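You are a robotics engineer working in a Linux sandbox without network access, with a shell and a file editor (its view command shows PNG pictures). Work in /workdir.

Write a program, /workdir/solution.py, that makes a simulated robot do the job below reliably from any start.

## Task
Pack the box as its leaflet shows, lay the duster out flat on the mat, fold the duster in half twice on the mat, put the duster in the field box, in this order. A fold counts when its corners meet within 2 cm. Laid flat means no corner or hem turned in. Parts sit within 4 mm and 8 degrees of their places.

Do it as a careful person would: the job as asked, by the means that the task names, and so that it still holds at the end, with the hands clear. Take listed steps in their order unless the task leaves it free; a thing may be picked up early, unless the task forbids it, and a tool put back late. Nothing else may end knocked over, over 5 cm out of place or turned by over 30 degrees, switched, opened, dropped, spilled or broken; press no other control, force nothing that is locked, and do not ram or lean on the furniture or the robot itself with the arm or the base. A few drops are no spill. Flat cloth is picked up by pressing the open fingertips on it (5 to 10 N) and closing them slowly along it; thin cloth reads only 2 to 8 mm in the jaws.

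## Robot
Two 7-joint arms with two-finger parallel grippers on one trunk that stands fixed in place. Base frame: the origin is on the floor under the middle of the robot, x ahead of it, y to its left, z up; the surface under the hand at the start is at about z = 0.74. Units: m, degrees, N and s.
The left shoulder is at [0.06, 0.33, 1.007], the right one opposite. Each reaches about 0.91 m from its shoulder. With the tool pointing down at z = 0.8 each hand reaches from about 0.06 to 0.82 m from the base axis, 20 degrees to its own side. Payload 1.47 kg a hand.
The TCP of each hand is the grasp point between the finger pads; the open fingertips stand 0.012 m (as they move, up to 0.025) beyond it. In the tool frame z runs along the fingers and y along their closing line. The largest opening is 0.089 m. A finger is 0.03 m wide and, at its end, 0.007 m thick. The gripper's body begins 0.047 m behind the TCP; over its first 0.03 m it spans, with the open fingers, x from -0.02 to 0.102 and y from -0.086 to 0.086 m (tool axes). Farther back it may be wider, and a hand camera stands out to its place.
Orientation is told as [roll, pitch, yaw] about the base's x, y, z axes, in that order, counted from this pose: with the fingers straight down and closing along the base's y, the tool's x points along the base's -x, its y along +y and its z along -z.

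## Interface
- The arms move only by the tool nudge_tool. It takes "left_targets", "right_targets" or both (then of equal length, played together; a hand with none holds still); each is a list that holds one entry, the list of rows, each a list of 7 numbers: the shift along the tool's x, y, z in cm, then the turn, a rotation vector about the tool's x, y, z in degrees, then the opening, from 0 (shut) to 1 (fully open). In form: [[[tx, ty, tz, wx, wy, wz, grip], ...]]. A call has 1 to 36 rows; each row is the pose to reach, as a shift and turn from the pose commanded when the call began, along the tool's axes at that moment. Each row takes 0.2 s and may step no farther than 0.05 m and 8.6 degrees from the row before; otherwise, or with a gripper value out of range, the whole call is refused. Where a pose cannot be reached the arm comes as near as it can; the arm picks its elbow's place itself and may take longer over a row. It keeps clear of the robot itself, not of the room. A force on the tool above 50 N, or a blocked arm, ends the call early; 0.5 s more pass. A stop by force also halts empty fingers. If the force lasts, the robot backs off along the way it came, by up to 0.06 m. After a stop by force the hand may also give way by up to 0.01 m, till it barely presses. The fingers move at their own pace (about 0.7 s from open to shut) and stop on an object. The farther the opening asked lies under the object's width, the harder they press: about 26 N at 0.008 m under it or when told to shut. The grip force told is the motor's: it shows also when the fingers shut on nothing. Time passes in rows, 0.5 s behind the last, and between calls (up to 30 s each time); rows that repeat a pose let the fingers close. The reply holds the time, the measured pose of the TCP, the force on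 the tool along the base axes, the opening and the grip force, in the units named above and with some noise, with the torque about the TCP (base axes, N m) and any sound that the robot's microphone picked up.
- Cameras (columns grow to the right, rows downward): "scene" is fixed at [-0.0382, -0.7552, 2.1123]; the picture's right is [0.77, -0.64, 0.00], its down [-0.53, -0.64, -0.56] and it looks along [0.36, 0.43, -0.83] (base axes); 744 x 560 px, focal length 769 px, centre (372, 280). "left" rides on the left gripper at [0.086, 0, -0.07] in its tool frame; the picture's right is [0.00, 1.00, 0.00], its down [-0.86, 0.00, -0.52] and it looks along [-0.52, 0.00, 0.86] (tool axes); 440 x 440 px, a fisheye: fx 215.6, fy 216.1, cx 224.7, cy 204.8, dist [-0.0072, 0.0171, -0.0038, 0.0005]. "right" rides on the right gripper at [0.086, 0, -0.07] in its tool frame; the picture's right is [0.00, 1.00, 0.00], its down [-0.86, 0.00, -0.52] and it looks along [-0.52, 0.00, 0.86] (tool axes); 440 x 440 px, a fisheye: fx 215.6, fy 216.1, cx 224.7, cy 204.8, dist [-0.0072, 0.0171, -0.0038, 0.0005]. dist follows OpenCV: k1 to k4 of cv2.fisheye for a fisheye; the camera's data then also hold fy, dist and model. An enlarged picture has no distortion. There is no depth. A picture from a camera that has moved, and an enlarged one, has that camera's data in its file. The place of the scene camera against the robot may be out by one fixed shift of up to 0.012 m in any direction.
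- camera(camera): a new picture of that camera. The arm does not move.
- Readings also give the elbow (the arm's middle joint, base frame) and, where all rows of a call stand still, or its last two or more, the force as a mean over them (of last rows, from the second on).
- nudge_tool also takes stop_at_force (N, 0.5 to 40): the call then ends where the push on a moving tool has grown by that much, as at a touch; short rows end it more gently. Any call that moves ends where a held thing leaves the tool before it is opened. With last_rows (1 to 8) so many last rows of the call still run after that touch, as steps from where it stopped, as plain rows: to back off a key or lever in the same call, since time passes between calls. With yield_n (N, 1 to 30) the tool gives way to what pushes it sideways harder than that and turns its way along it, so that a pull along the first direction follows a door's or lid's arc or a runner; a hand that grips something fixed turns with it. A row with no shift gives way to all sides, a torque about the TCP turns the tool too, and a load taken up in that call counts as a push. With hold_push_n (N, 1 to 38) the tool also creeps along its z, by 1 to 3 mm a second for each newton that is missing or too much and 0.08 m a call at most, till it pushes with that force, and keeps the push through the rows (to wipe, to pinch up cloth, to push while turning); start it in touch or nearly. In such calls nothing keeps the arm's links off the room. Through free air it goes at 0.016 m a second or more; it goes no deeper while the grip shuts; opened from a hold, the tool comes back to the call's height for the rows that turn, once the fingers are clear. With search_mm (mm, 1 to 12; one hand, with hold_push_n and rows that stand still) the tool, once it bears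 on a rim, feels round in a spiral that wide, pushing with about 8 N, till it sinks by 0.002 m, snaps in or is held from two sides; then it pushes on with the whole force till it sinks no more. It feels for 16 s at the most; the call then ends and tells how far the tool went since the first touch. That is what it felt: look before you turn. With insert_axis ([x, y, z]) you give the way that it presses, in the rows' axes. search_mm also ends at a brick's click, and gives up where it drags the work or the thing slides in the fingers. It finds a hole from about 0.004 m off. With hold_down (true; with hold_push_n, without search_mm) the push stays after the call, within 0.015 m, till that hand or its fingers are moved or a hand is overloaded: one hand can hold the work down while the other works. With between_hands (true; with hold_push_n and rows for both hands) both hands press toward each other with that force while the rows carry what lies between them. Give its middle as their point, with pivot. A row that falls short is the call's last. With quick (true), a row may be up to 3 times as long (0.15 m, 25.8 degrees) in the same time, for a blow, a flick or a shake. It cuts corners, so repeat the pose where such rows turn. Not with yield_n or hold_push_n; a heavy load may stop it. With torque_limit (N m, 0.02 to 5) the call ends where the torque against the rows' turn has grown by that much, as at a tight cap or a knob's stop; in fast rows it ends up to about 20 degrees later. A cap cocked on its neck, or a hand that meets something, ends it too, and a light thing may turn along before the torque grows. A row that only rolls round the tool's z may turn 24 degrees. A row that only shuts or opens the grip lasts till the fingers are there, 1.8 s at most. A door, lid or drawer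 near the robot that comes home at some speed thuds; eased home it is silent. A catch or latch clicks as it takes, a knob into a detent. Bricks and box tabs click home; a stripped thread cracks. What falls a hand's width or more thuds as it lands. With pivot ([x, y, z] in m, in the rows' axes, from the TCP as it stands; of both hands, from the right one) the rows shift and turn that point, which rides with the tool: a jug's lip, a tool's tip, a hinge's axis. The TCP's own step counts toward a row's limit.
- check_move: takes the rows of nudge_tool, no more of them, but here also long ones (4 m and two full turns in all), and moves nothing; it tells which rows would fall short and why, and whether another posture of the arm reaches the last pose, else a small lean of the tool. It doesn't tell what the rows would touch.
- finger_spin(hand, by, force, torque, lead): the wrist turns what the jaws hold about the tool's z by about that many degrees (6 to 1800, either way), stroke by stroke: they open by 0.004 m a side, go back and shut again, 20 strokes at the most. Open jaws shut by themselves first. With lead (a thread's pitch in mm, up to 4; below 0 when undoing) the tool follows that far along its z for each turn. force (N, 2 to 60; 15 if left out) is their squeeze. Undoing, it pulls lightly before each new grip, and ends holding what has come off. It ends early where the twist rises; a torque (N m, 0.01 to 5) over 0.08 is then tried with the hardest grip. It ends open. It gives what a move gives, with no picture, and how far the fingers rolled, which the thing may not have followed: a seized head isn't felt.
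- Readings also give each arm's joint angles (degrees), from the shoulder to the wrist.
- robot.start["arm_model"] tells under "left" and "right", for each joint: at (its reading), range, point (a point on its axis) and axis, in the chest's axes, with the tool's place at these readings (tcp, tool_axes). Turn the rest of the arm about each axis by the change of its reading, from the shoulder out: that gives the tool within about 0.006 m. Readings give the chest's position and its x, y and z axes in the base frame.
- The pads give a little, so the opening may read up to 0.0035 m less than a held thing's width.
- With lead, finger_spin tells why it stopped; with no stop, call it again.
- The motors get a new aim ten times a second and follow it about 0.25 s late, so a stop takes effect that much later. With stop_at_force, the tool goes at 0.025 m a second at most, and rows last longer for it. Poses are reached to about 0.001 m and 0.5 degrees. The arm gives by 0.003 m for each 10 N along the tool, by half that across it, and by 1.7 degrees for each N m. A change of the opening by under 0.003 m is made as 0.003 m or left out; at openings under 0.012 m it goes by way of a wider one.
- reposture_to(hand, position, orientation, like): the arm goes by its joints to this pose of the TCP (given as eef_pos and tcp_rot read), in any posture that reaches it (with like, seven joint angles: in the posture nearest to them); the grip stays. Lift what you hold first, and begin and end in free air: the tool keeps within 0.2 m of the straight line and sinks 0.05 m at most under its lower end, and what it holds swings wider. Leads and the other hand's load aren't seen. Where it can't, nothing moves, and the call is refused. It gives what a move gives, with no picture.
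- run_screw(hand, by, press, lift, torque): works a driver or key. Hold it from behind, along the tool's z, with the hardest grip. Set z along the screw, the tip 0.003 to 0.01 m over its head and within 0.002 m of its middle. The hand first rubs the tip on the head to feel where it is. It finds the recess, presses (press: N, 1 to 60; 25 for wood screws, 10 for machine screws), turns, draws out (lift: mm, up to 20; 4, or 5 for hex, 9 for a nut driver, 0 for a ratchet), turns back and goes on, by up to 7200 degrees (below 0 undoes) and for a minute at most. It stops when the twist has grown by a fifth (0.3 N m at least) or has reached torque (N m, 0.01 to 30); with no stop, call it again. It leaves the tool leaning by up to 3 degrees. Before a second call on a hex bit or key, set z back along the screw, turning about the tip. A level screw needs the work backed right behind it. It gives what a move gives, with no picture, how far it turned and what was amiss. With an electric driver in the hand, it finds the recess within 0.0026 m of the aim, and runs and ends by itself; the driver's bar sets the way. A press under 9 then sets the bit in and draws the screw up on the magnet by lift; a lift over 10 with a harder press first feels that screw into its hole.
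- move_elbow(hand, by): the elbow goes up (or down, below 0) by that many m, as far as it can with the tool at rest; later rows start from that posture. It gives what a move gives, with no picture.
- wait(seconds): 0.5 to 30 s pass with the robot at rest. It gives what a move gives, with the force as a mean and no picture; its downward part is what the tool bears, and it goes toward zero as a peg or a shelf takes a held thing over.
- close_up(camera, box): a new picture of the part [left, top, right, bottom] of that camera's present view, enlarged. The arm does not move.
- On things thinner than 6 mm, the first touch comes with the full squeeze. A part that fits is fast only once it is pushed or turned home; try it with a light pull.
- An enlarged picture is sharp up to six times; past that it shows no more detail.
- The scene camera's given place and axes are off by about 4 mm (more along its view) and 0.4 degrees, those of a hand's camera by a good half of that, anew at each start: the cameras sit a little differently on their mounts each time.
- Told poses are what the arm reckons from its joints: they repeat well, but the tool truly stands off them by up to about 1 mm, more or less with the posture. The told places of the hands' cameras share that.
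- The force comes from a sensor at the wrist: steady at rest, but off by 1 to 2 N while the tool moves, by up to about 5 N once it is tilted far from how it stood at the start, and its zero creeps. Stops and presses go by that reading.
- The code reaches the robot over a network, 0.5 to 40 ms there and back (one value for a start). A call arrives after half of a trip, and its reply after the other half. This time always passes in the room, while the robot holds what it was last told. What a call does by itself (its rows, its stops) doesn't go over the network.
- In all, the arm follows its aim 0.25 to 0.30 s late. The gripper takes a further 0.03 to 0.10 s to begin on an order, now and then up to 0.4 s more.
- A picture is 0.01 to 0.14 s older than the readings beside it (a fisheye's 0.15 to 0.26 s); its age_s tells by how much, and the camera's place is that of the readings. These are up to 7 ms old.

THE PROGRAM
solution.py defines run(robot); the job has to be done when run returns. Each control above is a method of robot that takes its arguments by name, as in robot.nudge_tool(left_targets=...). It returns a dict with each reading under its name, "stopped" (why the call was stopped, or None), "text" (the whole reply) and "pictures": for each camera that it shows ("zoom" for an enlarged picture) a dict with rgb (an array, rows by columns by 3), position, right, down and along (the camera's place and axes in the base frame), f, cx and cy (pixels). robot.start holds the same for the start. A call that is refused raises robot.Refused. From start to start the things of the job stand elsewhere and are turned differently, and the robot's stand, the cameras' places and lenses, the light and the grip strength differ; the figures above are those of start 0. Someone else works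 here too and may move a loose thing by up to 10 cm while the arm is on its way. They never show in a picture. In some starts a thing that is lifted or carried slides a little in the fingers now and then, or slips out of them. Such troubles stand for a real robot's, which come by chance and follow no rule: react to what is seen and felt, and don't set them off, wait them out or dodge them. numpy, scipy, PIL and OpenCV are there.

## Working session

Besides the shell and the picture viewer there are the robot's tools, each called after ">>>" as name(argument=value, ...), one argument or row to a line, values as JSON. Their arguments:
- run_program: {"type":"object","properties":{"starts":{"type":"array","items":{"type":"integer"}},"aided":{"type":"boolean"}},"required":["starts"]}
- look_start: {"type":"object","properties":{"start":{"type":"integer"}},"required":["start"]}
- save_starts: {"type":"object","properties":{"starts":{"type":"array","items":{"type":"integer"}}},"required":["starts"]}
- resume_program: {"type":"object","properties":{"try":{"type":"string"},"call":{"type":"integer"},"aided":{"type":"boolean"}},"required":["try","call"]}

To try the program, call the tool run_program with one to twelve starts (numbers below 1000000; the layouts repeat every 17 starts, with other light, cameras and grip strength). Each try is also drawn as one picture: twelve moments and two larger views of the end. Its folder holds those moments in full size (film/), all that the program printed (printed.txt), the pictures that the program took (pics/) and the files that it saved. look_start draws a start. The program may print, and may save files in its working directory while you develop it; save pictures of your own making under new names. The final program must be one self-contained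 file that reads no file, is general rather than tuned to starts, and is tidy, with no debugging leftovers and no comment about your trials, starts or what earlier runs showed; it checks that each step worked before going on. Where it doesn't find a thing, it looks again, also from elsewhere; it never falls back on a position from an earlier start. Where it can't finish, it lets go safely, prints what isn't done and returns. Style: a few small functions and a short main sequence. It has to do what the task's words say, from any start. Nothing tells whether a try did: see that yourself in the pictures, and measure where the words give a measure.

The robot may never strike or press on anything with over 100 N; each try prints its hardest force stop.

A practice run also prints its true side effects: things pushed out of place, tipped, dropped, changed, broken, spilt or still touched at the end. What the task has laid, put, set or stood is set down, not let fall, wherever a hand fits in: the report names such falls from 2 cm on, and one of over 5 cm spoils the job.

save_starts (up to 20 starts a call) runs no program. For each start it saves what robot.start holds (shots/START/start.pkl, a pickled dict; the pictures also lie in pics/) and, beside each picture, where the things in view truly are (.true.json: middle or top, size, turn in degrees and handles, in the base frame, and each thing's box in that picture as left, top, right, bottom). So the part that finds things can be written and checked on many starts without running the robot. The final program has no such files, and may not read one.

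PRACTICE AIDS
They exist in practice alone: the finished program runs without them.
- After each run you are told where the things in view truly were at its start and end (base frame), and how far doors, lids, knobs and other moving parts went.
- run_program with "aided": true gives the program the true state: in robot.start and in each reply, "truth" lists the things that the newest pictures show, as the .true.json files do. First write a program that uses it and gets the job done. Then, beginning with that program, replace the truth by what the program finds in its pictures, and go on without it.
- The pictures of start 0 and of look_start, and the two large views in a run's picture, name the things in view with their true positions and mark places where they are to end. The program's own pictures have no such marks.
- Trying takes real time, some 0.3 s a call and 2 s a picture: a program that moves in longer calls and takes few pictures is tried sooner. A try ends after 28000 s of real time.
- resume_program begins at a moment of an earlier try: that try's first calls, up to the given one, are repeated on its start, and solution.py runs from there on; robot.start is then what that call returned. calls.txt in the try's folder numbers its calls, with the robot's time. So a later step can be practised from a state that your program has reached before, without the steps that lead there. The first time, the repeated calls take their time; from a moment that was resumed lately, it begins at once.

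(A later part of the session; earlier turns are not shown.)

```bash
cd /workdir && cat dev/models.py dev/fit.py
```

```text
def stand(a, b, low, high, colour, round_=False, x=0.0):
    """A convex solid of one colour, as (corners, colour)."""
    return prism(a, b, low, high, round_) + [x, 0, 0], colour


class Kind:
    """A kind of part, in its own axes: x through its thin side, z up from its foot. Its first solid gives it away in a picture."""

    def __init__(self, name, size, shoulder, hold, solids, labels=(), round_=False):
        self.name, self.size, self.hold, self.solids, self.labels, self.round = name, np.array(size), hold, solids, labels, round_
        self.corners = prism(*size[:2], 0, size[2], round_)
        self.skin = np.vstack([beads(ring(*size[:2], z, round_)) for z in np.linspace(0, shoulder, 12)] + [corners for corners, _ in solids])

    def seen(self, pic, place, sunk=0.0):
        """Its solids from back to front, with the labels that face the camera last; without the foot, if that is sunk in foam."""
        eye = put(np.linalg.inv(place), pic['position'])
        labels = [s for s in self.labels if (eye[0] - s[0][0, 0]) * np.sign(s[0][0, 0]) > 0.15 * np.linalg.norm(eye)]
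        solids = sorted(self.solids, key=lambda s: -abs(s[0][:, 2].mean() - eye[2])) + labels
        return [(np.maximum(corners, [-1, -1, sunk]), colour) for corners, colour in solids if corners[:, 2].max() > sunk]

    def rests(self, lying):
        """The places in which it can rest on a level top at the origin."""
        if not lying:
            return [frame(0, 0, yaw, 0) for yaw in range(0, 1 if self.round else 360, 10)]
        return [moved(moved(frame(0, 0, yaw, self.size[roll % 180 // 90] / 2), [0, 0, 0], [0, 90, 0]), [0, 0, 0], [0, 0, roll])
                for yaw in range(0, 360, 10) for roll in range(0, 1 if self.round else 360, 90)]


PACK = Kind('flight pack', (0.024, 0.034, 0.111), 0.104, 0.078, [
    stand(0.0085, 0.016, 0.103, 0.1105, 'amber'), stand(0.0222, 0.0322, 0.098, 0.1025, 'black')],
    [stand(0, 0.026, 0.008, 0.089, 'blue', x=x) for x in (-0.012, 0.012)])
GLUE = Kind('glue bottle', (0.03, 0.03, 0.102), 0.065, 0.044, [
    stand(0.0175, 0.0175, 0.071, 0.08, 'red', True), stand(0.004, 0.004, 0.08, 0.102, 'red', True), stand(0.03, 0.03, 0.053, 0.061, 'pale', True),
    stand(0.03, 0.03, 0.0175, 0.053, 'yellow', True), stand(0.03, 0.03, 0, 0.0175, 'pale', True)], round_=True)
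TUBE = Kind('propeller tube', (0.036, 0.036, 0.135), 0.135, 0.105, [
    stand(0.036, 0.036, 0.119, 0.135, 'green', True), stand(0.036, 0.036, 0.103, 0.119, 'brown', True),
    stand(0.036, 0.036, 0.054, 0.103, 'pale', True), stand(0.036, 0.036, 0, 0.054, 'brown', True)], round_=True)
CHECKER = Kind('cell checker', (0.016, 0.048, 0.076), 0.076, 0.05, [stand(0.0152, 0.0472, 0, 0.0756, 'orange')], [stand(0, 0.036, 0.042, 0.067, 'dull', x=-0.008)])

MAT, BAY = np.array([0.53, 0.6]), np.array([0.212, 0.256])

# The field box as its leaflet shows it: the slots in the foam, in their order, as (part, place across the box).
SLOTS = [(PACK, 0.0982), (PACK, 0.0541), (GLUE, 0.005), (TUBE, -0.0492), (CHECKER, -0.0993)]
BOX, FOAM_X, FOAM_TOP, BOX_FLOOR, BAY_X = np.array([0.272, 0.256, 0.046]), 0.1016, 0.04, 0.006, -0.0315
RIM = [(ring(*BOX), 'wood')]
FOAM = [(ring(0.0572, 0.244, BOX[2], centre=(FOAM_X, 0)), 'dark')]
HOLES = [(ring(kind.size[1] + 0.002, kind.size[0] + 0.002, FOAM_TOP, centre=(FOAM_X, y)), None) for kind, y in SLOTS]


def resemblance(pic, kind, place, blob=None, sunk=0.0):
    """How well the picture shows the part's colours at this place, from 0 to 1; with a blob, also how well its mark fills that."""
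    solids = kind.seen(pic, place, sunk)
    outlines = [project(pic, put(place, corners)) - 0.5 for corners, _ in solids]
    lo, hi = (np.clip(v, 0, pic['rgb'].shape[1::-1]).astype(int) for v in (np.vstack(outlines).min(0), np.vstack(outlines).max(0) + 2))
    if (lo == hi).any():
        return 0
    window, canvas = np.s_[lo[1]:hi[1], lo[0]:hi[0]], np.full((hi - lo)[::-1], -1, np.int8)
    colours = list(dict.fromkeys(colour for _, colour in kind.solids + solids))
    for outline, (_, colour) in zip(outlines, solids):
        cv2.fillConvexPoly(canvas, cv2.convexHull(np.int32(16 * (outline - lo))), colours.index(colour), shift=4)
    areas = np.array([(canvas == i).sum() for i in range(len(colours))]) + 1e-6
    shares = np.array([likeness(pic, colour)[window][canvas == i].sum() for i, colour in enumerate(colours)]) / areas
    if blob is not None:
        shares[0] *= (blob[window][canvas == 0].sum() / blob.sum()) ** 2
    weights = np.sqrt(areas) * [0.2 if colour == 'blue' else 1 for colour in colours]
    weights[0] = max(weights[0], weights[1:].sum() / 2)
    return float(np.exp(np.log(0.02 + 0.98 * shares) @ weights / weights.sum()))


def on_level(pic, pixel, z):
    """Where the ray through a pixel of an enlarged picture meets a level."""
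    ray = pic['along'] + (pixel[0] - pic['cx']) / pic['f'] * pic['right'] + (pixel[1] - pic['cy']) / pic['f'] * pic['down']
    return pic['position'] + ray * (z - pic['position'][2]) / ray[2]


def refine(pic, kind, place, reaches):
    """Slides and turns a resting part till its outline lies on the picture's edges."""
    def arrange(numbers, pic):
        shift = frame(*(place[:2, 3] + numbers[:2]), numbers[2], place[2, 3])
        return pic, shift @ moved(np.eye(4), [0, 0, 0], Rot.from_matrix(place[:3, :3]).as_rotvec(degrees=True))
    numbers, _ = fit_edges([pic], [(reach, kind.seen(pic, place)) for reach in reaches], arrange, (0.01, 0.01, 15), 0.002)
    return arrange(numbers, pic)[1]


def upright(place):
    return place[2, 2] > 0.7


def explain(pic, kind, blob, rests, allowed):
    """The resting place that best explains a blob of the part's mark, as (resemblance, place)."""
    corners, _ = kind.solids[0]
    shape = cv2.moments(cv2.convexHull(cv2.findNonZero(np.uint8(blob))))
    pixel = np.array([shape['m10'], shape['m01']]) / shape['m00'] + 0.5
    marks = [put(rest, corners.mean(0)) for rest in rests]
    places = [frame(*(on_level(pic, pixel, TABLE + mark[2]) - mark)[:2], 0) @ rest for mark, rest in zip(marks, rests)]
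    area = cv2.contourArea(cv2.convexHull(np.float32(project(pic, put(places[0], corners)))))
    places = [place for place in places if allowed(place)] if 0.25 < blob.sum() / area < 4 else []
    if not places:
        return 0, None
    place = refine(pic, kind, max(places, key=lambda p: resemblance(pic, kind, p, blob)), (0.004, 0.002))
    twins = [place]
    if kind is CHECKER:
        twins += [] if upright(place) else [moved(place, [0, 0, kind.size[2]], [180, 0, 0])]
        twins += [moved(twin, [0, 0, 0], [0, 0, 180]) for twin in twins]
    return max(((resemblance(pic, kind, twin, blob), twin) for twin in twins), key=lambda f: f[0])


def find_parts(pic, kind, allowed):
    """The places where parts of this kind stand or lie on the table, as (resemblance, place), the surest first."""
    labels, _ = ndimage.label(ndimage.binary_opening(likeness(pic, kind.solids[0][1]) > 0.5))
    found = []
    for label in 1 + np.flatnonzero(np.bincount(labels.ravel())[1:] > 25):
        score, place = explain(pic, kind, labels == label, kind.rests(lying=False), allowed)
        lying = explain(pic, kind, labels == label, kind.rests(lying=True), allowed) if score < 0.8 else (0, None)
        found.append((score, place) if score > 0.9 * lying[0] else (0.9 * lying[0], lying[1]))
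    return sorted((f for f in found if f[0] > 0.25), key=lambda f: -f[0])


def level_view(pic, plan, image):
    """The largest patch of a picture-sized mask on a plan, as its middle, the bearing of one side, and its two side lengths."""
    patch = largest(ndimage.binary_opening(sample(pic, plan.points, np.float32(image)) > 0.5, iterations=6))
    if not patch.any():
        return plan.origin, 0, np.zeros(2)
    centre, size, angle = cv2.minAreaRect(np.float32(plan.xy(np.argwhere(patch)[:, ::-1])))
    return np.array(centre), angle, np.array(size)


def fit_box(pics, box, stages, calibrate=False):
    """The box's place, the share of its outlines that the pictures show there and, if asked, the error of the camera's mount."""
    def arrange(numbers, pic):
        return remounted(pic, numbers[3:]) if calibrate else pic, moved(box, [*numbers[:2], 0], [0, 0, numbers[2]])
    numbers, share = fit_edges(pics, stages, arrange, [0.02, 0.02, 5] + calibrate * [0.003, 0.003, 0.003, 0.25, 0.25, 0.25], 0.003)
    return arrange(numbers, pics[0])[1], share, numbers[3:]


def find_box(pic, centre):
    """The place of the box, from its wooden bay and the dark foam beside that, or None."""
    middle, angle, size = level_view(pic, Plan(centre, 0.35, TABLE + BOX[2], 0.002), likeness(pic, 'wood'))
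    if (abs(np.sort(size) - BAY) > 0.03).any():
        return None
    guesses = [moved(frame(*middle, angle + 90 * (size[0] > size[1]) + turn), [-BAY_X, 0, 0]) for turn in (0, 180)]
    stages = [(reach, RIM + FOAM) for reach in (0.015, 0.006, 0.003)]
    box, share, _ = max((fit_box([pic], guess, stages) for guess in guesses), key=lambda fit: fit[1])
    return box if share > 0.3 else None


def find_mat(pic, centre):
    """The middle of the mat, which is bluer and darker than the table, or None."""
    r, g, b = cv2.split(cv2.GaussianBlur(np.float32(pic['rgb']), (0, 0), 1.5))
    plan, blueness = Plan(centre, (0.4, 0.5), res=0.002), (b - r) / (r + g + b + 15)
    pale = (r + g + b) > np.percentile(r + g + b, 85)
    middle, angle, size = level_view(pic, plan, (blueness > np.median(blueness[pale]) + 0.025) & (abs(2 * g - r - b) < 0.12 * g) & (g > 0.3 * g[pale].mean()))
    return middle if (abs(np.sort(size) - MAT) < 0.03).all() else None


def fit_held(pic, kind, place):
    """The true place of a part in the jaws, which may have slid and turned, and how well the picture shows it there."""
    slid = (moved(place, [0, 0, -slide]) for slide in np.arange(0, 0.034, 0.002))
    place = max(slid, key=lambda p: resemblance(pic, kind, p))

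    def arrange(numbers, pic):
        return pic, moved(moved(moved(place, [0, 0, kind.hold]), numbers[:3], [0, *numbers[3:]]), [0, 0, -kind.hold])
    stages = [(reach, kind.seen(pic, place)) for reach in (0.004, 0.002, 0.001)]
    numbers, _ = fit_edges([pic], stages, arrange, (0.003, 0.002, 0.003, 2, 1), 0.002)
    place = arrange(numbers, pic)[1]
    return place, resemblance(pic, kind, place)


# ---------------------------------------------------------------- seeing rigid things

# Colours as (hue, spread of the hue, least saturation).
HUES = {'red': (3, 9, 0.45), 'orange': (18, 7.5, 0.36), 'brown': (31, 8, 0.32), 'wood': (34, 9, 0.33), 'amber': (38, 8, 0.33),
        'yellow': (49, 8, 0.4), 'green': (143, 28, 0.24), 'blue': (216, 18, 0.22)}


def likeness(pic, colour):
    """How much each pixel looks like a colour, from 0 to 1."""
    if colour not in pic:
        hue, saturation, value = cv2.split(cv2.cvtColor(cv2.GaussianBlur(np.float32(pic['rgb']), (0, 0), 0.7), cv2.COLOR_RGB2HSV))
        if colour in HUES:
            middle, spread, least = HUES[colour]
            like = np.exp(-(wrap(hue - middle) / spread) ** 4) * (4 * saturation / least - 3)
        elif colour in ('pale', 'dull'):
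            like = {'pale': 3.5, 'dull': 5}[colour] - 10 * saturation
        else:
            like = {'black': 4.7, 'dark': 5.8}[colour] - 8 * value / np.percentile(value, 90)
        pic[colour] = np.float32(np.clip(like, 0, 1))
    return pic[colour]


def frame(x, y, yaw, z=TABLE):
    """The 4 x 4 place of a thing that stands upright."""
    return moved(np.eye(4), [x, y, z], [0, 0, yaw])


def moved(place, shift, turn=(0, 0, 0)):
    """A place after a shift and a turn (a rotation vector in degrees) along its own axes."""
    step = np.eye(4)
    step[:3, :3], step[:3, 3] = Rot.from_rotvec(turn, degrees=True).as_matrix(), shift
    return place @ step


def put(place, points):
    return np.asarray(points) @ place[:3, :3].T + place[:3, 3]


def ring(a, b, z, round_=False, centre=(0, 0)):
    """The corners of a level rectangle or circle, counterclockwise."""
    flat = unit(np.arange(0, 360, 12)).T if round_ else np.array([[1, 1], [-1, 1], [-1, -1], [1, -1]])
    return np.c_[flat * [a / 2, b / 2] + centre, np.full(len(flat), z)]


def prism(a, b, low, high, round_=False):
    return np.vstack([ring(a, b, low, round_), ring(a, b, high, round_)])


def beads(corners, spacing=0.004):
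    """Points along a closed line."""
    return np.vstack([np.linspace(a, b, int(dist(a, b) / spacing) + 1, endpoint=False) for a, b in zip(corners, np.roll(corners, -1, 0))])


def contour(pic, place, corners, spacing):
    """Points along the picture's outline of a convex solid, in its own axes, and the outward directions in the picture."""
    order = cv2.convexHull(np.float32(project(pic, put(place, corners))), returnPoints=False)[:, 0]
    loop = corners[np.r_[order, order[0]]]
    arc = np.r_[0, np.cumsum(np.linalg.norm(np.diff(loop, axis=0), axis=1))]
    at = np.arange(spacing / 2, arc[-1] - 1e-4, spacing)
    points, ahead = (np.stack([np.interp(at + d, arc, loop[:, i]) for i in range(3)], 1) for d in (0, 1e-4))
    along = project(pic, put(place, ahead)) - project(pic, put(place, points))
    return points, along[:, ::-1] * [1, -1] / (np.linalg.norm(along, axis=1, keepdims=True) + 1e-12)


def edges(pic, place, solid, reach, spacing):
    """For points on a solid's outline, where the picture shows an edge of its colour, within this reach."""
    corners, colour = solid
    points, normals = contour(pic, place, corners, spacing)
    pixels = project(pic, put(place, points))
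    scale = np.linalg.norm(put(place, points) - pic['position'], axis=1) / pic['f']
    half = int(reach / np.median(scale) * 2) + 8
    offsets = np.arange(-half, half + 1) / 2
    u, v = np.float32(pixels[:, None] + offsets[:, None] * normals[:, None] - 0.5).transpose(2, 0, 1)
    shade = cv2.remap(cv2.GaussianBlur(np.sqrt(np.float32(pic['rgb'])), (0, 0), 1), u, v, cv2.INTER_LINEAR, borderMode=cv2.BORDER_REPLICATE)
    strength = np.linalg.norm(np.gradient(shade, axis=1), axis=2)
    merit = np.sqrt(strength) * np.exp(-(offsets * scale[:, None] / reach) ** 2 / 2)
    merit *= (strength == ndimage.maximum_filter1d(strength, 5, axis=1)) & (abs(offsets) < offsets[-6])
    if colour:
        like = cv2.remap(likeness(pic, colour), u, v, cv2.INTER_LINEAR)
        merit *= np.roll(like, 5, 1) * (1.2 - np.roll(like, -5, 1))
    best, row = merit.argmax(1).clip(1, 2 * half - 1), np.arange(len(points))
    low, peak, high = (strength[row, best + k] for k in (-1, 0, 1))
    found = pixels + normals * (offsets[best] + (high - low) / (4 * (2 * peak - low - high) + 1e-6))[:, None]
    shown = ((pixels > 4) & (pixels < np.array(pic['rgb'].shape[1::-1]) - 4)).all(1)
    return [column[shown] for column in (points, normals * scale[:, None], found, np.clip(merit.max(1) / 0.3, 0, 1))]


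def fit_edges(pics, stages, arrange, sigmas, spacing):
    """The numbers for which the solids' outlines lie on the pictures' edges, and the share of the outlines that then does.

    arrange(numbers, picture) gives the camera and the place of the solids; sigmas tell how far the numbers may be from zero."""
    numbers, sigmas = np.zeros(len(sigmas)), np.array(sigmas)
    for reach, solids in stages:
        seen = []
        for pic in pics:
            camera, place = arrange(numbers, pic)
            seen.append([np.concatenate(c) for c in zip(*(edges(camera, place, s, reach, spacing) for s in solids))])

        def misses(numbers):
            views = (arrange(numbers, pic) for pic in pics)
            return np.concatenate([((project(camera, put(place, points)) - found) * normals).sum(1)
                                   for (camera, place), (points, normals, found, _) in zip(views, seen)])
        weights = np.concatenate([s[3] for s in seen])

        def costs(numbers):
            miss = misses(numbers) / (reach / 4)
            return np.r_[weights * np.sign(miss) * np.sqrt(np.log1p(miss ** 2)) * reach / 0.004, numbers / sigmas]
        numbers = optimize.least_squares(costs, numbers, x_scale=sigmas, max_nfev=8).x
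    return numbers, weights @ (abs(misses(numbers)) < 0.6 * reach) / (len(weights) + 1)


def remounted(pic, error):
    """The picture with its camera shifted and turned along the camera's own axes."""
    axes = np.column_stack([pic['right'], pic['down'], pic['along']])
    right, down, along = (axes @ Rot.from_rotvec(error[3:], degrees=True).as_matrix()).T
    return {**pic, 'position': pic['position'] + axes @ error[:3], 'right': right, 'down': down, 'along': along}
```

```bash
cd /workdir && cat dev/see.py dev/cloth.py dev/main_cloth.py dev/main_pack.py dev/guard.py dev/mk.sh
```

```text
# ---------------------------------------------------------------- seeing the duster

DUSTER = np.array([0.410, 0.311])


def yellowness(rgb):
    r, g, b = cv2.split(cv2.GaussianBlur(rgb.astype(np.float32), (0, 0), 0.8))
    return np.where(g > 0.6 * r, (np.minimum(r, g) - b) / (r + g + b + 15), 0).astype(np.float32)


def largest(mask):
    labels, n = ndimage.label(mask)
    return ndimage.binary_fill_holes(labels == 1 + np.argmax(np.bincount(labels.ravel())[1:])) if n else mask


class Rect:
    """A level rectangle: its middle, the bearing of its first side, and its two side lengths."""

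    def __init__(self, x, y, angle, length, width):
        self.centre, self.angle, self.size = np.array([x, y]), angle, np.array([length, width])
        self.axes = np.array([unit(angle), unit(angle + 90)])

    def at(self, a, b):
        """The point at these shares (-1 to 1) of the half sides."""
        return self.centre + (np.array([a, b]) * self.size / 2) @ self.axes

    def outside(self, points):
        """How far the points lie outside the rim; negative inside."""
        return (abs((points - self.centre) @ self.axes.T) - self.size / 2).max(-1)

    def corners(self):
        return np.array([self.at(a, b) for a, b in ((1, 1), (-1, 1), (-1, -1), (1, -1))])


class Outline:
    """The outline of the yellow cloth in a picture, laid on a level plan."""

    def __init__(self, pic, plan, allowed=True):
        self.image = sample(pic, plan.points)
        self.plan = plan
        rough = largest(ndimage.binary_opening((sample(pic, plan.points, yellowness(pic['rgb'])) > 0.13) & allowed, iterations=2))
        if rough.sum() * plan.res ** 2 < 0.003:
            raise Trouble('the duster is not in sight')
        tint = self.image.astype(np.float32) @ np.float32([0.5, 0.5, -1])
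        core = ndimage.binary_erosion(rough, iterations=7)
        level = cv2.GaussianBlur(tint * core, (0, 0), 10) / (cv2.GaussianBlur(np.float32(core), (0, 0), 10) + 1e-6)
        self.mask = largest(core | rough & (tint > 0.5 * level))
        self.area = self.mask.sum() * plan.res ** 2
        self.centre = plan.xy(np.argwhere(self.mask).mean(0)[::-1])
        raw = max(cv2.findContours(self.mask.astype(np.uint8), cv2.RETR_EXTERNAL, cv2.CHAIN_APPROX_NONE)[0], key=len)
        raw = ndimage.gaussian_filter1d(plan.xy(raw[:, 0]), 1.5, axis=0, mode='wrap')
        arc = np.r_[0, np.cumsum(np.linalg.norm(np.diff(raw, axis=0), axis=1))]
        self.rim = np.stack([np.interp(np.arange(0, arc[-1], 0.001), arc, raw[:, i]) for i in (0, 1)], 1)
        if cv2.contourArea(np.float32(self.rim), oriented=True) < 0:
            self.rim = self.rim[::-1]

    def nearest(self, p):
        return self.rim[np.argmin(np.linalg.norm(self.rim - p, axis=1))]

    def tips(self, span=30, widest=135):
        """Convex bends of the outline as (point, inward bearing, angle), sharpest first."""
        ahead, behind = (np.roll(self.rim, -k, 0) - self.rim for k in (span, -span))
        first = np.degrees(np.arctan2(ahead[:, 1], ahead[:, 0]))
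        angle = (np.degrees(np.arctan2(behind[:, 1], behind[:, 0])) - first) % 360
        peaks = np.flatnonzero((angle == ndimage.minimum_filter1d(angle, span + 1, mode='wrap')) & (angle < widest))
        return [(self.rim[i], first[i] + angle[i] / 2, angle[i]) for i in sorted(peaks, key=lambda i: angle[i])]

    def sides(self):
        """Pairs of tips that may end a side of the cloth, as (flaw, first tip, second tip, full length), counterclockwise."""
        tips = [(np.argmin(np.linalg.norm(self.rim - p, axis=1)), p, angle) for p, _, angle in self.tips(widest=150)]
        for (i, p, a), (j, q, b) in itertools.permutations(tips, 2):
            bow = (np.roll(self.rim, -i, 0)[:(j - i) % len(self.rim)] - p) @ unit(bearing(q - p) - 90)
            if 0.24 < dist(p, q) < 0.44 and bow.max() < 0.06:
                length = DUSTER[int(dist(p, q) < 0.335)]
                yield abs(dist(p, q) - length) + 0.5 * bow.max() - 0.3 * bow.min() + 0.0006 * (abs(a - 92) + abs(b - 92)), p, q, length

    def fit(self, size, free=False):
        """The rectangle of this size (if free: of about this size) that the most of the outline follows."""
        rim, trials = self.rim[::4], []
        for angle in range(0, 180, 2):
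            axes = np.array([unit(angle), unit(angle + 90)])
            lo, hi = np.percentile(rim @ axes.T, [4, 96], axis=0) + [size / 2, -size / 2]
            trials += [[*(np.array([a, b]) @ axes), angle, *size] for a in (lo[0], hi[0]) for b in (lo[1], hi[1])]
        start = min(trials, key=lambda t: abs(np.clip(Rect(*t).outside(rim), -0.015, 0.04)).mean())
        n = 5 if free else 3
        best = optimize.least_squares(lambda v: Rect(*v, *start[n:]).outside(rim), start[:n], loss='cauchy',
                                      f_scale=0.003, x_scale=[1, 1, 200, 1, 1][:n]).x
        return Rect(*best, *start[n:])

    def corner_gaps(self, rect):
        return np.array([dist(c, self.nearest(c)) for c in rect.corners()])


# ---------------------------------------------------------------- handling the duster

ONE_LAYER, TWO_LAYERS = 0.0017, 0.0021


class Nip:
    """A pinch that shuts on a point, along a heading. If it pushes, the finger ahead stands still and the other does the way."""

    def __init__(self, point, heading, yaw, opening=0.5, push=False, leans=(0, 0)):
        self.point, self.heading, self.opening, self.push, self.leans = point, heading, opening, push, leans
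        self.yaw = yaw + wrap(heading + 90 - yaw, 180)

    def at(self, shut):
        lean = np.interp(shut, np.linspace(0, 1, len(self.leans)), self.leans)
        opening = self.opening * (1 - shut)
        back = self.push * opening * FULL_OPEN / 2 + (LOW - TABLE) * np.radians(lean)
        return pose([*(self.point - back * unit(self.heading)), LOW + 0.003 - retreat(opening)], self.yaw, lean * unit(self.heading), opening)


def tip_nip(tip, heading, yaw, depth=0.037, opening=0.5, leans=(0, 0)):
    """Pushes a tip of the cloth up against the finger that stands `depth` behind it."""
    return Nip(tip + depth * unit(heading), heading, yaw, opening, True, leans)


def aim(point, yaw, lean=(0, 0), grip=0.0, finger=0):
    """The pose that puts the middle of the fingertips, or the pad of one finger (-1 or 1), at a point."""
    return pose(np.asarray(point) - orient(yaw, lean) @ [0, finger * grip * FULL_OPEN / 2, LOW - TABLE - retreat(grip)], yaw, lean, grip)


def shifted(q, heading, by, up=0.0):
    return q + [*(by * unit(heading)), up, 0, 0, 0, 0]


def opening_from(q, heading, stages):
    """Poses that open the hand while one fingertip stays and the other goes along the heading."""
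    return [shifted(q, heading, t * FULL_OPEN / 2, -retreat(t)) + [0, 0, 0, 0, 0, 0, t] for t in stages]


class Strip:
    """The folded duster as seen from two opposite sides, in whose mean the camera's errors cancel."""

    def __init__(self, views, size):
        a, b = (view.fit(size, free=True) for view in views)
        self.along = wrap(a.angle + wrap(b.angle - a.angle, 180) / 2, 180)
        self.rect = Rect(*(a.centre + b.centre) / 2, self.along, *(a.size + b.size) / 2)
        self.rims = [(view.rim - rect.centre) @ self.rect.axes.T for view, rect in zip(views, (a, b))]
        self.stray = min(abs(rect.outside(view.rim)).max() for view, rect in zip(views, (a, b)))

    def middle(self, side, beyond):
        """The point this far beyond the middle of the right (0) or the left (1) long side."""
        rim, sign, half = np.vstack(self.rims), 2 * side - 1, self.rect.size / 2
        ends = [rim[(end * rim[:, 0] > 0.8 * half[0]) & (abs(rim[:, 1]) < half[1] - 0.02)] for end in (-1, 1)]
        u = np.mean([np.polyval(np.polyfit(end[:, 1], end[:, 0], 1), sign * half[1]) for end in ends])
        v = np.median(rim[(abs(rim[:, 0] - u) < 0.03) & (sign * rim[:, 1] > 0), 1])
        return self.rect.centre + [u, v + sign * beyond] @ self.rect.axes


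class Duster:
    def __init__(self, arms, mat):
        self.arms, self.mat = arms, np.asarray(mat)
        self.y = max(0.03, mat[1] - 0.025)
        self.plan = Plan(self.mat + [0.03, 0], (0.33, 0.36), TABLE + 0.004)
        self.allowed = self.plan.points[..., 1] > mat[1] - 0.312

    # ---- looking

    def parked(self, hand):
        return pose([0.55, self.mat[1] + 0.32, 1.02] if hand == 'left' else [0.42, self.mat[1] - 0.38, 1.02], 180, grip=1)

    def viewpoint(self, hand, centre, height, yaw=None):
        yaw = 180 + 90 * SIDE[hand] if yaw is None else yaw
        return reaching(hand, [*(centre - 0.04 * unit(yaw)), height], yaw, 1)

    def look(self, hand, centre, half):
        return Outline(self.arms.zoom(hand, square(centre, half)), self.plan, self.allowed)

    def survey(self, centre=None, half=(0.29, 0.31), height=1.12, yaw=None):
        centre = self.mat + [0.02, 0] if centre is None else centre
        self.arms.move({'left': [self.viewpoint('left', centre, height, yaw)], 'right': [self.parked('right')]}, quick=True)
        return self.look('left', centre, half)

    def measure(self, centre, size):
        """The duster's rectangle, as the mean of two opposite views in which the camera's errors cancel, and how far its outline strays."""
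        half = [np.hypot(*size) / 2 + 0.02] * 2
        turns = (90, 270) if self.arms.now('left')[3] < 180 else (270, 90)
        views = [self.survey(centre, half, 0.9 + size[0] / 2, yaw) for yaw in turns]
        strip = Strip(views, size)
        show('measure', draw(views[1], rect=strip.rect)[100:600, 100:640])  # debug
        note('MEASURE', strip.rect.centre, strip.rect.size, round(strip.along, 1), 'stray', round(strip.stray, 4))  # debug
        return strip

    def hang_length(self, holder):
        arms = self.arms
        top = arms.pos(holder) + (LOW - TABLE) * arms.axes(holder)[:, 2]
        pic = arms.picture(OTHER[holder])
        across = unit(bearing(top - pic['position']) + 90)
        u, z = np.meshgrid(np.arange(-0.13, 0.13, 0.002), np.arange(top[2], TABLE - 0.06, -0.002))
        points = np.dstack([top[0] + u * across[0], top[1] + u * across[1], z])
        mask = largest(sample(pic, points, yellowness(pic['rgb'])) > 0.13)
        return max(0.22, top[2] - z[mask].min(initial=top[2]))

    # ---- pinching, carrying and letting go

    def in_reach(self, hand, q):
        """Whether the hand can work in this pose, clear of its own shoulder and of what stands round the mat."""
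        body = hull(q) - self.mat
        by_the_parts = body[:, 0].min() < 0.04 and body[:, 0].max() > -0.05
        # Close to its shoulder an arm swings its elbow out, the left one toward the wall beside the mat.
        closest = max(0.21, 0.275 - 0.5 * self.mat[1]) if hand == 'left' else 0.21
        return (q[0] > 0.215 and abs(q[1] - self.mat[1]) < 0.29 and body[:, 0].max() < 0.285
                and not (by_the_parts and body[:, 1].min() < -0.325)
                and dist(q[:2], SHOULDER[hand][:2]) > closest and wrist_span(hand, [*q[:2], 0.86]) < 0.645)

    def carry(self, ways, holders, **options):
        arrived = self.arms.move(ways, **options)
        if any(self.arms.width(h) < 0.0008 for h in holders):
            raise Trouble('the duster slipped')
        if not arrived and 'stop_at_force' not in options:
            raise Trouble('a hand was stopped on its way')

    def lift_off(self, hands):
        self.arms.move({h: [self.arms.now(h) + 0.09 * UP] for h in hands})

    def touch(self, poses, force):
        if not all(self.in_reach(h, q) for h, q in poses.items()):
            raise Trouble('the place is out of reach')
        self.carry({h: [q + 0.09 * UP] for h, q in poses.items()}, (), quick=True)
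        self.carry({h: [q + 0.02 * UP, q] for h, q in poses.items()}, ())
        self.arms.send({h: [q] * 4 for h, q in poses.items()}, hold_push_n=force)

    def rub(self, nips, stages, force):
        """Works the fingers along the cloth under a light press."""
        sunk = {h: self.arms.pos(h)[2] - nip.at(round(stages[0]))[2] for h, nip in nips.items()}
        self.arms.send({h: [nip.at(t) + [*(0.0006 * (i % 2) * (not nip.push) * unit(nip.yaw)), sunk[h], 0, 0, 0, 0] for i, t in enumerate(stages)]
                        for h, nip in nips.items()}, hold_push_n=force)

    def pinch(self, nips, force=6):
        """Pinches the cloth; tells which hands came up empty."""
        self.touch({h: nip.at(0) for h, nip in nips.items()}, force)
        self.rub(nips, np.r_[np.linspace(0.1, 1, 10), 1], force)
        note('widths', {h: self.arms.width(h) for h in nips})  # debug
        return [h for h in nips if self.arms.width(h) < ONE_LAYER]

    def unpinch(self, nips):
        """Lets go by the reverse of the pinch, which draws the pleat flat again."""
        self.arms.send({h: [nip.at(1)] * 4 for h, nip in nips.items()}, hold_push_n=5)
        self.rub(nips, np.linspace(0.85, 0, 8), 5)
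        self.lift_off(nips)

    def take(self, hands, find):
        """Pinches the tips that find(hand) names as (point, inward heading, yaw), trying deeper after a miss."""
        for depth, opening, force in ((0.037, 0.5, 6), (0.042, 0.55, 10), (0.055, 0.5, 8)):
            hands = self.pinch({h: tip_nip(*find(h), depth, opening) for h in hands}, force)
            if not hands:
                return
            self.arms.move({h: [self.arms.now(h) + 0.03 * UP] for h in hands})
        raise Trouble('the pinch does not take')

    def release(self, hands, gap=0.17):
        arms = self.arms
        arms.move({h: [arms.but(h, grip=arms.width(h) / FULL_OPEN + gap)] for h in hands})
        arms.move({h: [arms.now(h) + 0.09 * UP] for h in hands}, step=0.03)

    def plough(self, outward, hover):
        """Lets go of corners: opens outward under a light press, then strokes the pleat out just above the cloth."""
        arms = self.arms
        arms.send({h: [arms.now(h) - 0.004 * UP] * 4 for h in outward}, hold_push_n=3)
        arms.send({h: [arms.now(h) + [*(unit(b) * t * FULL_OPEN / 2), -retreat(t), 0, 0, 0, t] for t in (0.1, 0.17, 0.25, 0.32, 0.4, 0.4)]
                   for h, b in outward.items()}, hold_push_n=3)
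        strokes = {h: arms.now(h) + hover * UP for h in outward}
        for h, q in strokes.items():
            ends = (q + [*(d * unit(outward[h])), 0, 0, 0, 0, 0] for d in (0.055, 0.045, 0.035, 0.025, 0.015))
            strokes[h] = [q, next((end for end in ends if self.in_reach(h, end)), q)]
        arms.move(strokes, step=0.007)
        self.lift_off(outward)

    def let_go(self):
        """Sets down whatever the hands still hold."""
        arms = self.arms
        full = [h for h in HANDS if arms.grip[h] < 0.05 and arms.width(h) > 0.0008]
        for h in set(HANDS) - set(full):
            arms.move({h: [arms.but(h, [*arms.pos(h)[:2], max(arms.pos(h)[2], 0.95)], grip=0.5), self.parked(h)]})
        if full:
            arms.move({h: [arms.but(h, [0.45, self.y + 0.11 * SIDE[h], LOW + 0.02], lean=(0, 0))] for h in full})
< truncated lines 280-311 >
...e),
                              (end - 0.035 * way, 0.02, line), (end, 0.005, line)], width, yaws), HANDS, step=0.025)

    def runway(self, hang):
        """The near and the far end of the hands' way when they lay out cloth that hangs this long."""
        return np.array([np.interp(hang, (0.29, 0.38), (0.31, 0.245)), self.y]), np.array([0.65, self.y])

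    # ---- laying out flat

    def grab(self, outline, middle):
        """Takes the duster with one hand, by a tip or in its middle."""
        spots = [(p + 0.025 * unit(heading), angle * 0.001 - dist(p, outline.centre) + 5 * max(0, p[0] - 0.64))
                 for p, heading, angle in outline.tips(widest=170)] + [(outline.centre, -1 if middle else 1)]
        choices = [(cost + 0.2 * wrist_span(h, [*p, 0.87]), h, Nip(p, 0, 180 + 20 * SIDE[h], 0.6)) for p, cost in spots for h in HANDS]
        choices = [c for c in choices if self.in_reach(c[1], c[2].at(0))]
        if not choices:
            raise Trouble('the duster lies out of reach')
        _, hand, nip = min(choices, key=lambda c: c[0])
        show('heap', draw(outline, [nip.point]))  # debug
        self.arms.move({OTHER[hand]: [self.parked(OTHER[hand])]}, quick=True)
        if self.pinch({hand: nip}, 8):
            raise Trouble('the pinch does not take')
        return hand

    def trail(self, holder):
        """Hangs the duster from one hand, draws its lowest tip out on the mat and takes that with the other hand."""
        arms, picker, s = self.arms, OTHER[holder], SIDE[holder]
        top = np.array([0.46, self.mat[1] - 0.06 * s, 1.29])
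        watch = pose([0.45, self.mat[1] - 0.36 * s, 1.04], 180 - 90 * s, (0, 28 * s), 1)
        self.carry({holder: [reaching(holder, (arms.pos(holder) + top) / 2, arms.now(holder)[3]), reaching(holder, top, 180)],
                    picker: [watch]}, [holder])
        length = self.hang_length(holder)
        note('hang', length)  # debug
        a = [0.46, top[1], min(top[2], LOW + length + 0.03)]
        b = [0.46, self.mat[1] + 0.25 * s, max(LOW + length - 0.15, 0.8)]
        view = self.viewpoint(picker, np.array([0.46, self.mat[1] - 0.14 * s]), 1.04)
        self.carry({holder: [reaching(holder, p, 180) for p in (a, b)], picker: [watch, view]}, [holder], step=0.035)

        def find(_):
            arms.move({picker: [view]}, quick=True)
            o = self.look(picker, [0.46, self.mat[1] + 0.02 * s], (0.17, 0.19))
            end = o.rim[np.argmax(np.linalg.norm(o.rim - b[:2], axis=1) * (s * (o.rim[:, 1] - b[1]) < 0))]
            tip = next((t for t in o.tips() if dist(t[0], end) < 0.02), (end, bearing(b[:2] - end)))
            show('trail', draw(o, [tip[0]]))  # debug
            return tip[0], tip[1], 180
        self.take([picker], find)
        return length

    def third_corner(self):
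        """With the cloth laid out double along its diagonal, a corner next to the one that the left hand holds."""
        held = self.arms.pos('left')[:2]
        self.arms.move({'right': [self.viewpoint('right', np.array([0.45, self.y - 0.07]), 1.12)]}, quick=True)
        o = self.look('right', [0.45, self.y], (0.22, 0.27))
        tips = [t for t in o.tips() if t[0][0] > held[0] + 0.1 and 0.24 < dist(t[0], held) < 0.43]
        show('W', draw(o, [t[0] for t in tips]))  # debug
        if not tips:
            raise Trouble('no third corner shows')
        tip = min(tips, key=lambda t: abs(dist(t[0], held) - 0.375) + 0.0005 * abs(t[2] - 90))
        return tip[0], tip[1], 270

    def unfurl(self, holder):
        """Finds two opposite corners by hanging, then a third, and draws the duster out by the side between them."""
        arms = self.arms
        for enough in (0.475, 0.475, 0.45, 0.43, 0):
            length = self.trail(holder)
            if length > enough:
                break
            self.carry({holder: [arms.but(holder, [*arms.pos(holder)[:2], LOW + 0.03], lean=(0, 0))]}, HANDS)
            self.release([holder])
            holder = OTHER[holder]
        yaws, (near, far) = dict.fromkeys(HANDS, 180), self.runway(0.29)
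        self.lay(far, near, 0.24, self.stretch(far, 0.27, length - 0.06, yaws), yaws)
        self.release(['right'], 0.45)
        self.take(['right'], lambda _: self.third_corner())
        span = dist(arms.pos('left')[:2], arms.pos('right')[:2])
        hang, yaws = 0.29 if span > 0.3 else 0.38, {'left': 225, 'right': 315}
        width = self.stretch(far, hang + 0.025, span, yaws)
        # Turning the other face down once lets a half that rides on top fall open.
        self.carry(self.pair([(near, 0.07, 90), (near + [0.03, 0], hang + 0.04, 90), (far, hang + 0.025, 90)], width, yaws), HANDS, step=0.04)
        self.lay(far, self.runway(hang)[0], hang, width, yaws)
        self.plough({h: 135 * SIDE[h] for h in HANDS}, 0.002)

    def holds(self, outline, flip):
        """Ways to take the duster by a side, as (flaw, {hand: (tip, heading, yaw)}, the hands' turns, hanging length, way of laying)."""
        for flaw, p, q, length in outline.sides():
            facing = wrap(bearing(q - p) - 90)
            near = abs(facing) > 125
            skew = wrap(facing - 180 * near)
            tips, turns = {}, {}
            for h, tip in zip(HANDS, (p, q) if near else (q, p)):
                heading = skew - SIDE[h] * (45 if near else 135)
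                turns[h] = flip * SIDE[h] * (90 if near else -90) - skew
                ends = [[x, self.y + SIDE[h] * length / 2] for x in (0.27, 0.65)]
                yaws = [y for y in heading + 90 + 180 * np.arange(-2, 4) if self.in_reach(h, tip_nip(tip, heading, y).at(0))]
                strains = {y: max(wrist_turn(h, tip, y), *(wrist_turn(h, e, y + turns[h]) for e in ends)) for y in yaws}
                if strains and min(strains.values()) < 155:
                    tips[h] = (tip, heading, min(strains, key=strains.get))
            if len(tips) == 2 and abs(skew) < 110:
                yield flaw, tips, turns, 0.29 if length > 0.35 else 0.38, -1 if near != flip else 1

    def redraw(self, tips, turns, hang, way):
        """Hangs the duster by the two corners of a side and draws it out again."""
        self.take(HANDS, tips.get)
        yaws = {h: self.arms.now(h)[3] + turns[h] for h in HANDS}
        start, end = self.runway(hang)[::way]
        self.lay(start, end, hang, self.hoist(start, hang + 0.03, 90, yaws), yaws)
        self.plough({h: SIDE[h] * (90 - 45 * way) for h in HANDS}, 0.002)

    def iron(self, outline, rect):
        """Sets the shut fingers behind untidy corners, two at a time, and sweeps one finger out over each."""
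        arms = self.arms
        for inward in ((135, 45) if rect.centre[0] > 0.46 else (45, 135)):
            poses, sweeps, worst = {}, {}, 0
            for h in HANDS:
                u = unit(wrap(rect.angle, 90) - SIDE[h] * inward)
                corner = min(rect.corners(), key=lambda c: c @ u)
                gap = dist(corner, outline.nearest(corner))
                depth, worst = np.clip(2 * gap + 0.03, 0.075, 0.14), max(worst, gap)
                for yaw in (180 + 20 * SIDE[h], 180 + 110 * SIDE[h], 180 - 70 * SIDE[h]):
                    end = Nip(corner + 0.03 * u, bearing(u), yaw).at(1)
                    if h not in poses and self.in_reach(h, end) and wrist_turn(h, end, end[3]) < 155:
                        poses[h], sweeps[h] = Nip(corner + depth * u, bearing(u), yaw).at(1), u * (0.03 - depth)
            if poses and (worst > 0.006 or outline.area < 0.985 * DUSTER.prod()):
                self.touch(poses, 4)
                arms.send({h: [arms.now(h) + [*(sweeps[h] * t), -retreat(t), 0, 0, 0, t] for t in np.r_[np.linspace(0.15, 1, 13), 1]]
                           for h in poses}, hold_push_n=4)
                self.lift_off(poses)

    def lay_flat(self, last=None):
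        """Works on the duster until it shows its whole outline; returns its rectangle."""
        redraws = 0
        for attempt in range(14):
            try:
                outline = self.survey()
                share = outline.area / DUSTER.prod()
                rect = outline.fit(DUSTER, free=share > 0.96)
                gap, stray = outline.corner_gaps(rect).max(), abs(rect.outside(outline.rim)).max()
                report(self, outline, rect, str(last))  # debug
                if last != 'misplaced' and share > 0.975 and stray < 0.01 and gap < (0.011 if last == 'ironed' else 0.008):
                    return rect
                if self.arms.state['time_s'] > CAP: break  # debug
                was, last = last, 'failed'
                hold = min(self.holds(outline, redraws % 3 == 2), key=lambda c: c[0], default=None)
                if share > 0.93 and was not in ('ironed', 'misplaced'):
                    self.iron(outline, rect)
                    last = 'ironed'
                elif hold and share > 0.6 and was != 'failed':
                    redraws += 1
                    note('HOLD', round(hold[0], 3), hold[2:])  # debug
                    show('hold', draw(outline, [t[0] for t in hold[1].values()])[40:640, 60:660])  # debug
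                    self.redraw(*hold[1:])
                    last = 'redrawn'
                else:
                    self.unfurl(self.grab(outline, attempt % 2))
                    last = 'unfurled'
            except Trouble as trouble:
                note('TROUBLE', trouble)  # debug
                self.let_go()
        raise Trouble('the duster does not lie flat')

    # ---- folding

    def check_fold(self, centre, size):
        strip = self.measure(centre, size)
        meet(self.arms, 'fold', strip.rect)  # debug
        if False and (strip.stray > 0.018 or (abs(strip.rect.size - size) > 0.016).any()):
            raise Trouble('the edges of the fold do not meet')
        return strip

    def first_fold(self, rect):
        """Lifts the duster by both ends of its long middle line and lays the hanging halves down together."""
        for force in (6, 10, 14):
            rect = self.measure(rect.centre, DUSTER).rect
            line = 55 + wrap(rect.angle - 55, 180)
            ends = {h: rect.centre + SIDE[h] * (rect.size[0] / 2 - 0.014) * unit(line) for h in HANDS}
            nips = {h: Nip(ends[h], line + 90, line + 180) for h in HANDS}
            if not self.in_reach('left', nips['left'].at(0)):
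                nips['left'] = Nip(ends['left'], line + 90, line)
            if not self.pinch(nips, force):
                break
            self.unpinch(nips)
        else:
            raise Trouble('the pinch does not take')
        centre, way = np.array([0.457, max(0.02, self.mat[1] - 0.1)]), unit(102)
        yaws, start = {h: nip.yaw - line + 12 for h, nip in nips.items()}, centre - 0.145 * way
        self.lay(start, centre + 0.06 * way, 0.135, self.hoist(start, 0.16, 12, yaws), yaws, 12)
        self.release(HANDS)
        return self.check_fold(centre, DUSTER * [1.01, 0.51])

    def pinch_strip(self, strip, hover):
        """Pinches the middle of the crease and, pushing the upper layer's edge aside, that of the lower layer at the open side."""
        arms = self.arms
        nips = {'left': Nip(strip.middle(1, -0.012), strip.along, strip.along + 270), 'right': Nip(strip.middle(0, -0.001), strip.along, strip.along + 90)}
        left, right = (nips[h].at(0) for h in HANDS)
        beside = shifted(right, strip.along - 90, 0.025)
        self.carry({'left': [left + 0.09 * UP], 'right': [beside + 0.09 * UP]}, (), quick=True)
        self.carry({'left': [left + 0.02 * UP], 'right': [beside + 0.02 * UP, beside]}, ())
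        arms.send({'right': [beside] * 5}, hold_push_n=2.5)
        rise = (arms.pos('right')[2] - beside[2] + hover) * UP
        note('TOUCH', arms.pos('right')[2], arms.force('right'))  # debug
        arms.send({'right': [beside + 0.008 * UP]})
        arms.move({'right': [beside + rise, right + rise]}, step=0.005)
        side(arms, 'in', ['right'])  # debug
        arms.move({'left': [left]})
        arms.send({'left': [left] * 4, 'right': [arms.now('right')] * 4}, hold_push_n=7)
        self.rub(nips, np.r_[np.linspace(0.1, 1, 10), 1], 7)
        side(arms, 'pinched')  # debug
        return nips

    def second_fold(self, strip):
        """Lifts the strip by its middle and lays the hanging halves down together."""
        nips = self.pinch_strip(strip, 0.003)
        spots = {'left': nips['left'].point, 'right': nips['right'].point - 0.011 * unit(strip.along + 90)}
        way = lambda legs: {h: [pose([*(spots[h] + u * unit(strip.along)), LOW + z], nips[h].yaw) for u, z in legs] for h in HANDS}
        self.carry(way([(0, 0.09), (0, 0.2), (0.12, 0.2)]), HANDS, step=0.028)
        side(self.arms, 'hang', box=(90, 60, 360, 330))  # debug
        self.carry(way([(0.12, 0.185), (0.045, 0.14), (-0.015, 0.09), (-0.105, 0.025), (-0.14, 0.008)]), HANDS, step=0.025)
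        side(self.arms, 'down', box=(90, 60, 360, 330))  # debug
        self.release(HANDS)
        return self.check_fold(strip.rect.centre - 0.04 * unit(strip.along), DUSTER * 0.51)

    def stow(self, strip, bay):
        arms, rect = self.arms, strip.rect
        along = wrap(rect.angle, 180)
        arms.move({'left': [self.parked('left')]}, quick=True)
        p = rect.centre - (rect.size[0] / 2 - 0.006) * unit(along)
        if self.pinch({'right': Nip(p + 0.024 * unit(along), along, 90, 0.55, True)}, 8):
            raise Trouble('the pinch does not take')
        c = rect.centre + 0.03 * unit(along)
        way = [pose([*(c + dist(c, arms.pos('right')[:2]) * unit(180 + a)), 0.82], 90 + a) for a in np.linspace(along, 98, 7)]
        over = lambda y, z, lean=10: pose([bay[0], bay[1] + y, z], 188, (lean, 0))
        self.carry({'right': way + [over(0.2, 0.84, 0), over(0.12, 0.85), over(0, 0.85)]}, ['right'], step=0.025)
        self.carry({'right': [over(-0.06, 0.83), over(-0.088, 0.779)]}, ['right'], step=0.015)
        self.release(['right'])
        arms.move({'right': [self.viewpoint('right', np.array(bay), 1.0, 90)]}, quick=True)
        show('end', arms.zoom('right', square(bay, (0.14, 0.16)))['rgb'])  # debug


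CAP = 260
def run(robot):
    arms = Arms(robot)
    mat = np.array(_find(robot.start, 'mat')[0]['top'][:2])
    d = Duster(arms, mat)
    rect = d.second_fold(d.first_fold(d.lay_flat()))
    d.stow(rect, [0.343, mat[1] - 0.445])
    meet(arms, 'stowed')


CAP = 190
def run(robot):
    arms = Arms(robot)
    mat = locate_mat(arms)
    note('MAT', mat)
    arms.move({'left': [Duster(arms, mat).parked('left')]}, quick=True)
    p = Packer(arms, mat)
    p.pack()
    print('packed', p.packed)


_run = run
def run(robot):
    try:
        _run(robot)
    except Exception:
        import traceback
        note(traceback.format_exc())
        print('EXC', traceback.format_exc().strip().split('\n')[-1][:100])
cd /workdir; cat dev/core.py dev/debug.py dev/see.py dev/fit.py dev/models.py dev/pack.py dev/cloth.py dev/$1 dev/guard.py > solution.py; python3 -m py_compile solution.py
```

```bash
cd /workdir && cat dev/psum.py dev/t_keep.py dev/off.py dev/t_rec.py dev/t_plan.py; ls runs | tail -20; cat shots/0/*.true.json 2>/dev/null | head -5; ls shots/0 shots/0/pics
```

```text
import sys,glob,re
for f in sorted(glob.glob(f'/workdir/runs/{sys.argv[1]}_start*/log.txt')):
    out=[]
    for l in open(f):
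        if l.startswith('HELD'):
            v=[float(x) for x in re.findall(r'-?\d+\.\d*',l)[:7]]; out.append(f'\n   held {v[0]:.2f} u{v[1]:+.1f} z{v[3]:+.0f} t{v[5]:+.1f}')
        elif l.startswith('SLOT'): slot=l.split()[-1]
        elif l.startswith('DOWN'): out.append('down '+l.split()[1])
        elif l.startswith('SEARCH'): out.append('SEARCH '+l.split(']')[0][7:]+']')
        elif l.startswith('SEATED'): out.append(l.strip()[7:].replace("'true-est', ",'').replace("'",'')+' slot '+slot)
        elif l.startswith('TROUBLE'): out.append('\n   '+l.strip().replace("'",'')[:420])
        elif 'left the tool' in l: out.append('\n   LEFT-TOOL')
        elif 'NOTE' in l and 'as much as was asked' not in l and 'first touch' not in l: out.append('\n   '+l.strip()[:150])
        elif 'Error' in l or 'Trouble:' in l: out.append('\n   '+l.strip())
    print(f.split('/')[-2],' '.join(out))
exec(open('/workdir/dev/off.py').read())
import re
run=sys.argv[1]; D=load(run); S=[int(v) for v in sys.argv[2].split(',')] if sys.argv[2]!='all' else list(D)
ims=[];L=[]
for s in S:
    for i,k in enumerate(D[s]):
        if re.search(sys.argv[3],f"{i}:{k['name']}"): ims.append(k['pic']['rgb']); L.append(f"{s} {i}:{k['name']} {k['time']}")
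n=int(sys.argv[4]) if len(sys.argv)>4 else 5; w=int(sys.argv[5]) if len(sys.argv)>5 else 330
tile(ims,n,(w,w),labels=L)
import pickle,glob,sys
for f in ('core','see','fit','models'): exec(open(f'/workdir/dev/{f}.py').read())
np.set_printoptions(precision=2,suppress=True,linewidth=200)
sys.path.insert(0,'/workdir/dev')
from tile import tile
def load(run): return {int(f.split('start')[1].split('/')[0]):pickle.load(open(f,'rb')) for f in sorted(glob.glob(f'/workdir/runs/{run}_start*/data.pkl'))}
exec(open('/workdir/dev/off.py').read()); exec(open('/workdir/dev/pack.py').read())
import time
D=load('057'); p=Packer(None,np.zeros(2)); p.box=frame(0.375,-0.421,0)
for S,d in D.items():
    for i,k in enumerate(d):
        if k['name']=='survey' and i==0:
            t0=time.time()
            for kind in (TUBE,GLUE,CHECKER,PACK):
                print(S,i,kind.name,[(round(s,2),np.round(pl[:2,3]*1000).tolist(),upright(pl)) for s,pl in p.recognise(k['pic'],kind,[0.6,-0.43],0.25) if s>0.25])
            print(time.time()-t0)
        if k['name'] in('hover',):
            t=min([t for t in k['things'] if t['name'] in [x.name for x,_ in SLOTS]],key=lambda t:dist(t['centre'][:2],k['pos'][:2])); kind=[x for x,_ in SLOTS if x.name==t['name']][0]
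            print(S,i,'hover',kind.name,t['yaw'],[(round(s,2),round(bearing(pl[:,0])),upright(pl)) for s,pl in p.recognise(k['pic'],kind,k['pos'],0.03) if s>0.25])
        if k['name']=='placed':
            j=sum(x['name']=='placed' for x in d[:i]); p.box=frame(0.375,-0.421,0)
            print(S,i,'placed',j,round(max(resemblance(k['pic'],SLOTS[j][0],moved(p.slot(j),[x,y,0]),sunk=SUNK) for x in (-.002,0,.002) for y in (-.002,0,.002)),2))
        if k['name']=='slot':
            print(S,i,'slot',round(fit_box([k['pic']],frame(0.375,-0.421,0),[(reach, RIM + FOAM + HOLES) for reach in (0.003, 0.0015, 0.001)])[1],2))
exec(open('/workdir/dev/off.py').read()); exec(open('/workdir/dev/pack.py').read())
import json,time
K={k.name:k for k in (PACK,GLUE,TUBE,CHECKER)}
for S in [0,1,2,3,4,5,6,7,8,9,10,11,13,14,15,16]:
    T={}
    for f in glob.glob(f'/workdir/shots/{S}/pics/*.true.json'):
        for t in json.load(open(f))['things']:
            if 'centre' in t: T[(t['name'],tuple(np.round(t['centre'][:2],2)))]=t
    p=Packer(None,np.zeros(2)); p.box=[frame(*t['centre'][:2],0) for t in T.values() if t['name']=='field box'][0]
    p.loose=[(K[t['name']],frame(*t['centre'][:2],t['yaw'])) for t in T.values() if t['name'] in K]
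    out=[]; t0=time.time()
    for i,(kind,_) in enumerate(SLOTS):
        k,pl=p.choose()
        m,g=max(p.grips(k,pl),key=lambda o:o[0]); q=g.pose(pl,0.012)
        out.append(f"{'' if k is kind else 'BLOCK'}{'' if g.fits else 'XX'}yaw{q[3]:4.0f} z{q[2]:.3f} gap{1000*clearance(q,p.obstacles(but=pl)):3.0f} x{hull(q)[:,0].max():.2f}")
        p.loose=[(k,x) for k,x in p.loose if x is not pl]; p.packed+=1
    print(S,' | '.join(out),round(time.time()-t0,1))
056_start4
056_start5
056_start7
056_start8
056_start9
057_start1
057_start4
057_start6
058_start17
058_start19
058_start20
058_start22
058_start23
058_start24
058_start25
058_start26
058_start27
058_start28
058_start31
058_start32
shots/0:
pics
start.pkl

shots/0/pics:
000_left.json
000_left.png
000_left.true.json
000_right.json
000_right.png
000_right.true.json
000_scene.json
000_scene.png
000_scene.true.json
```

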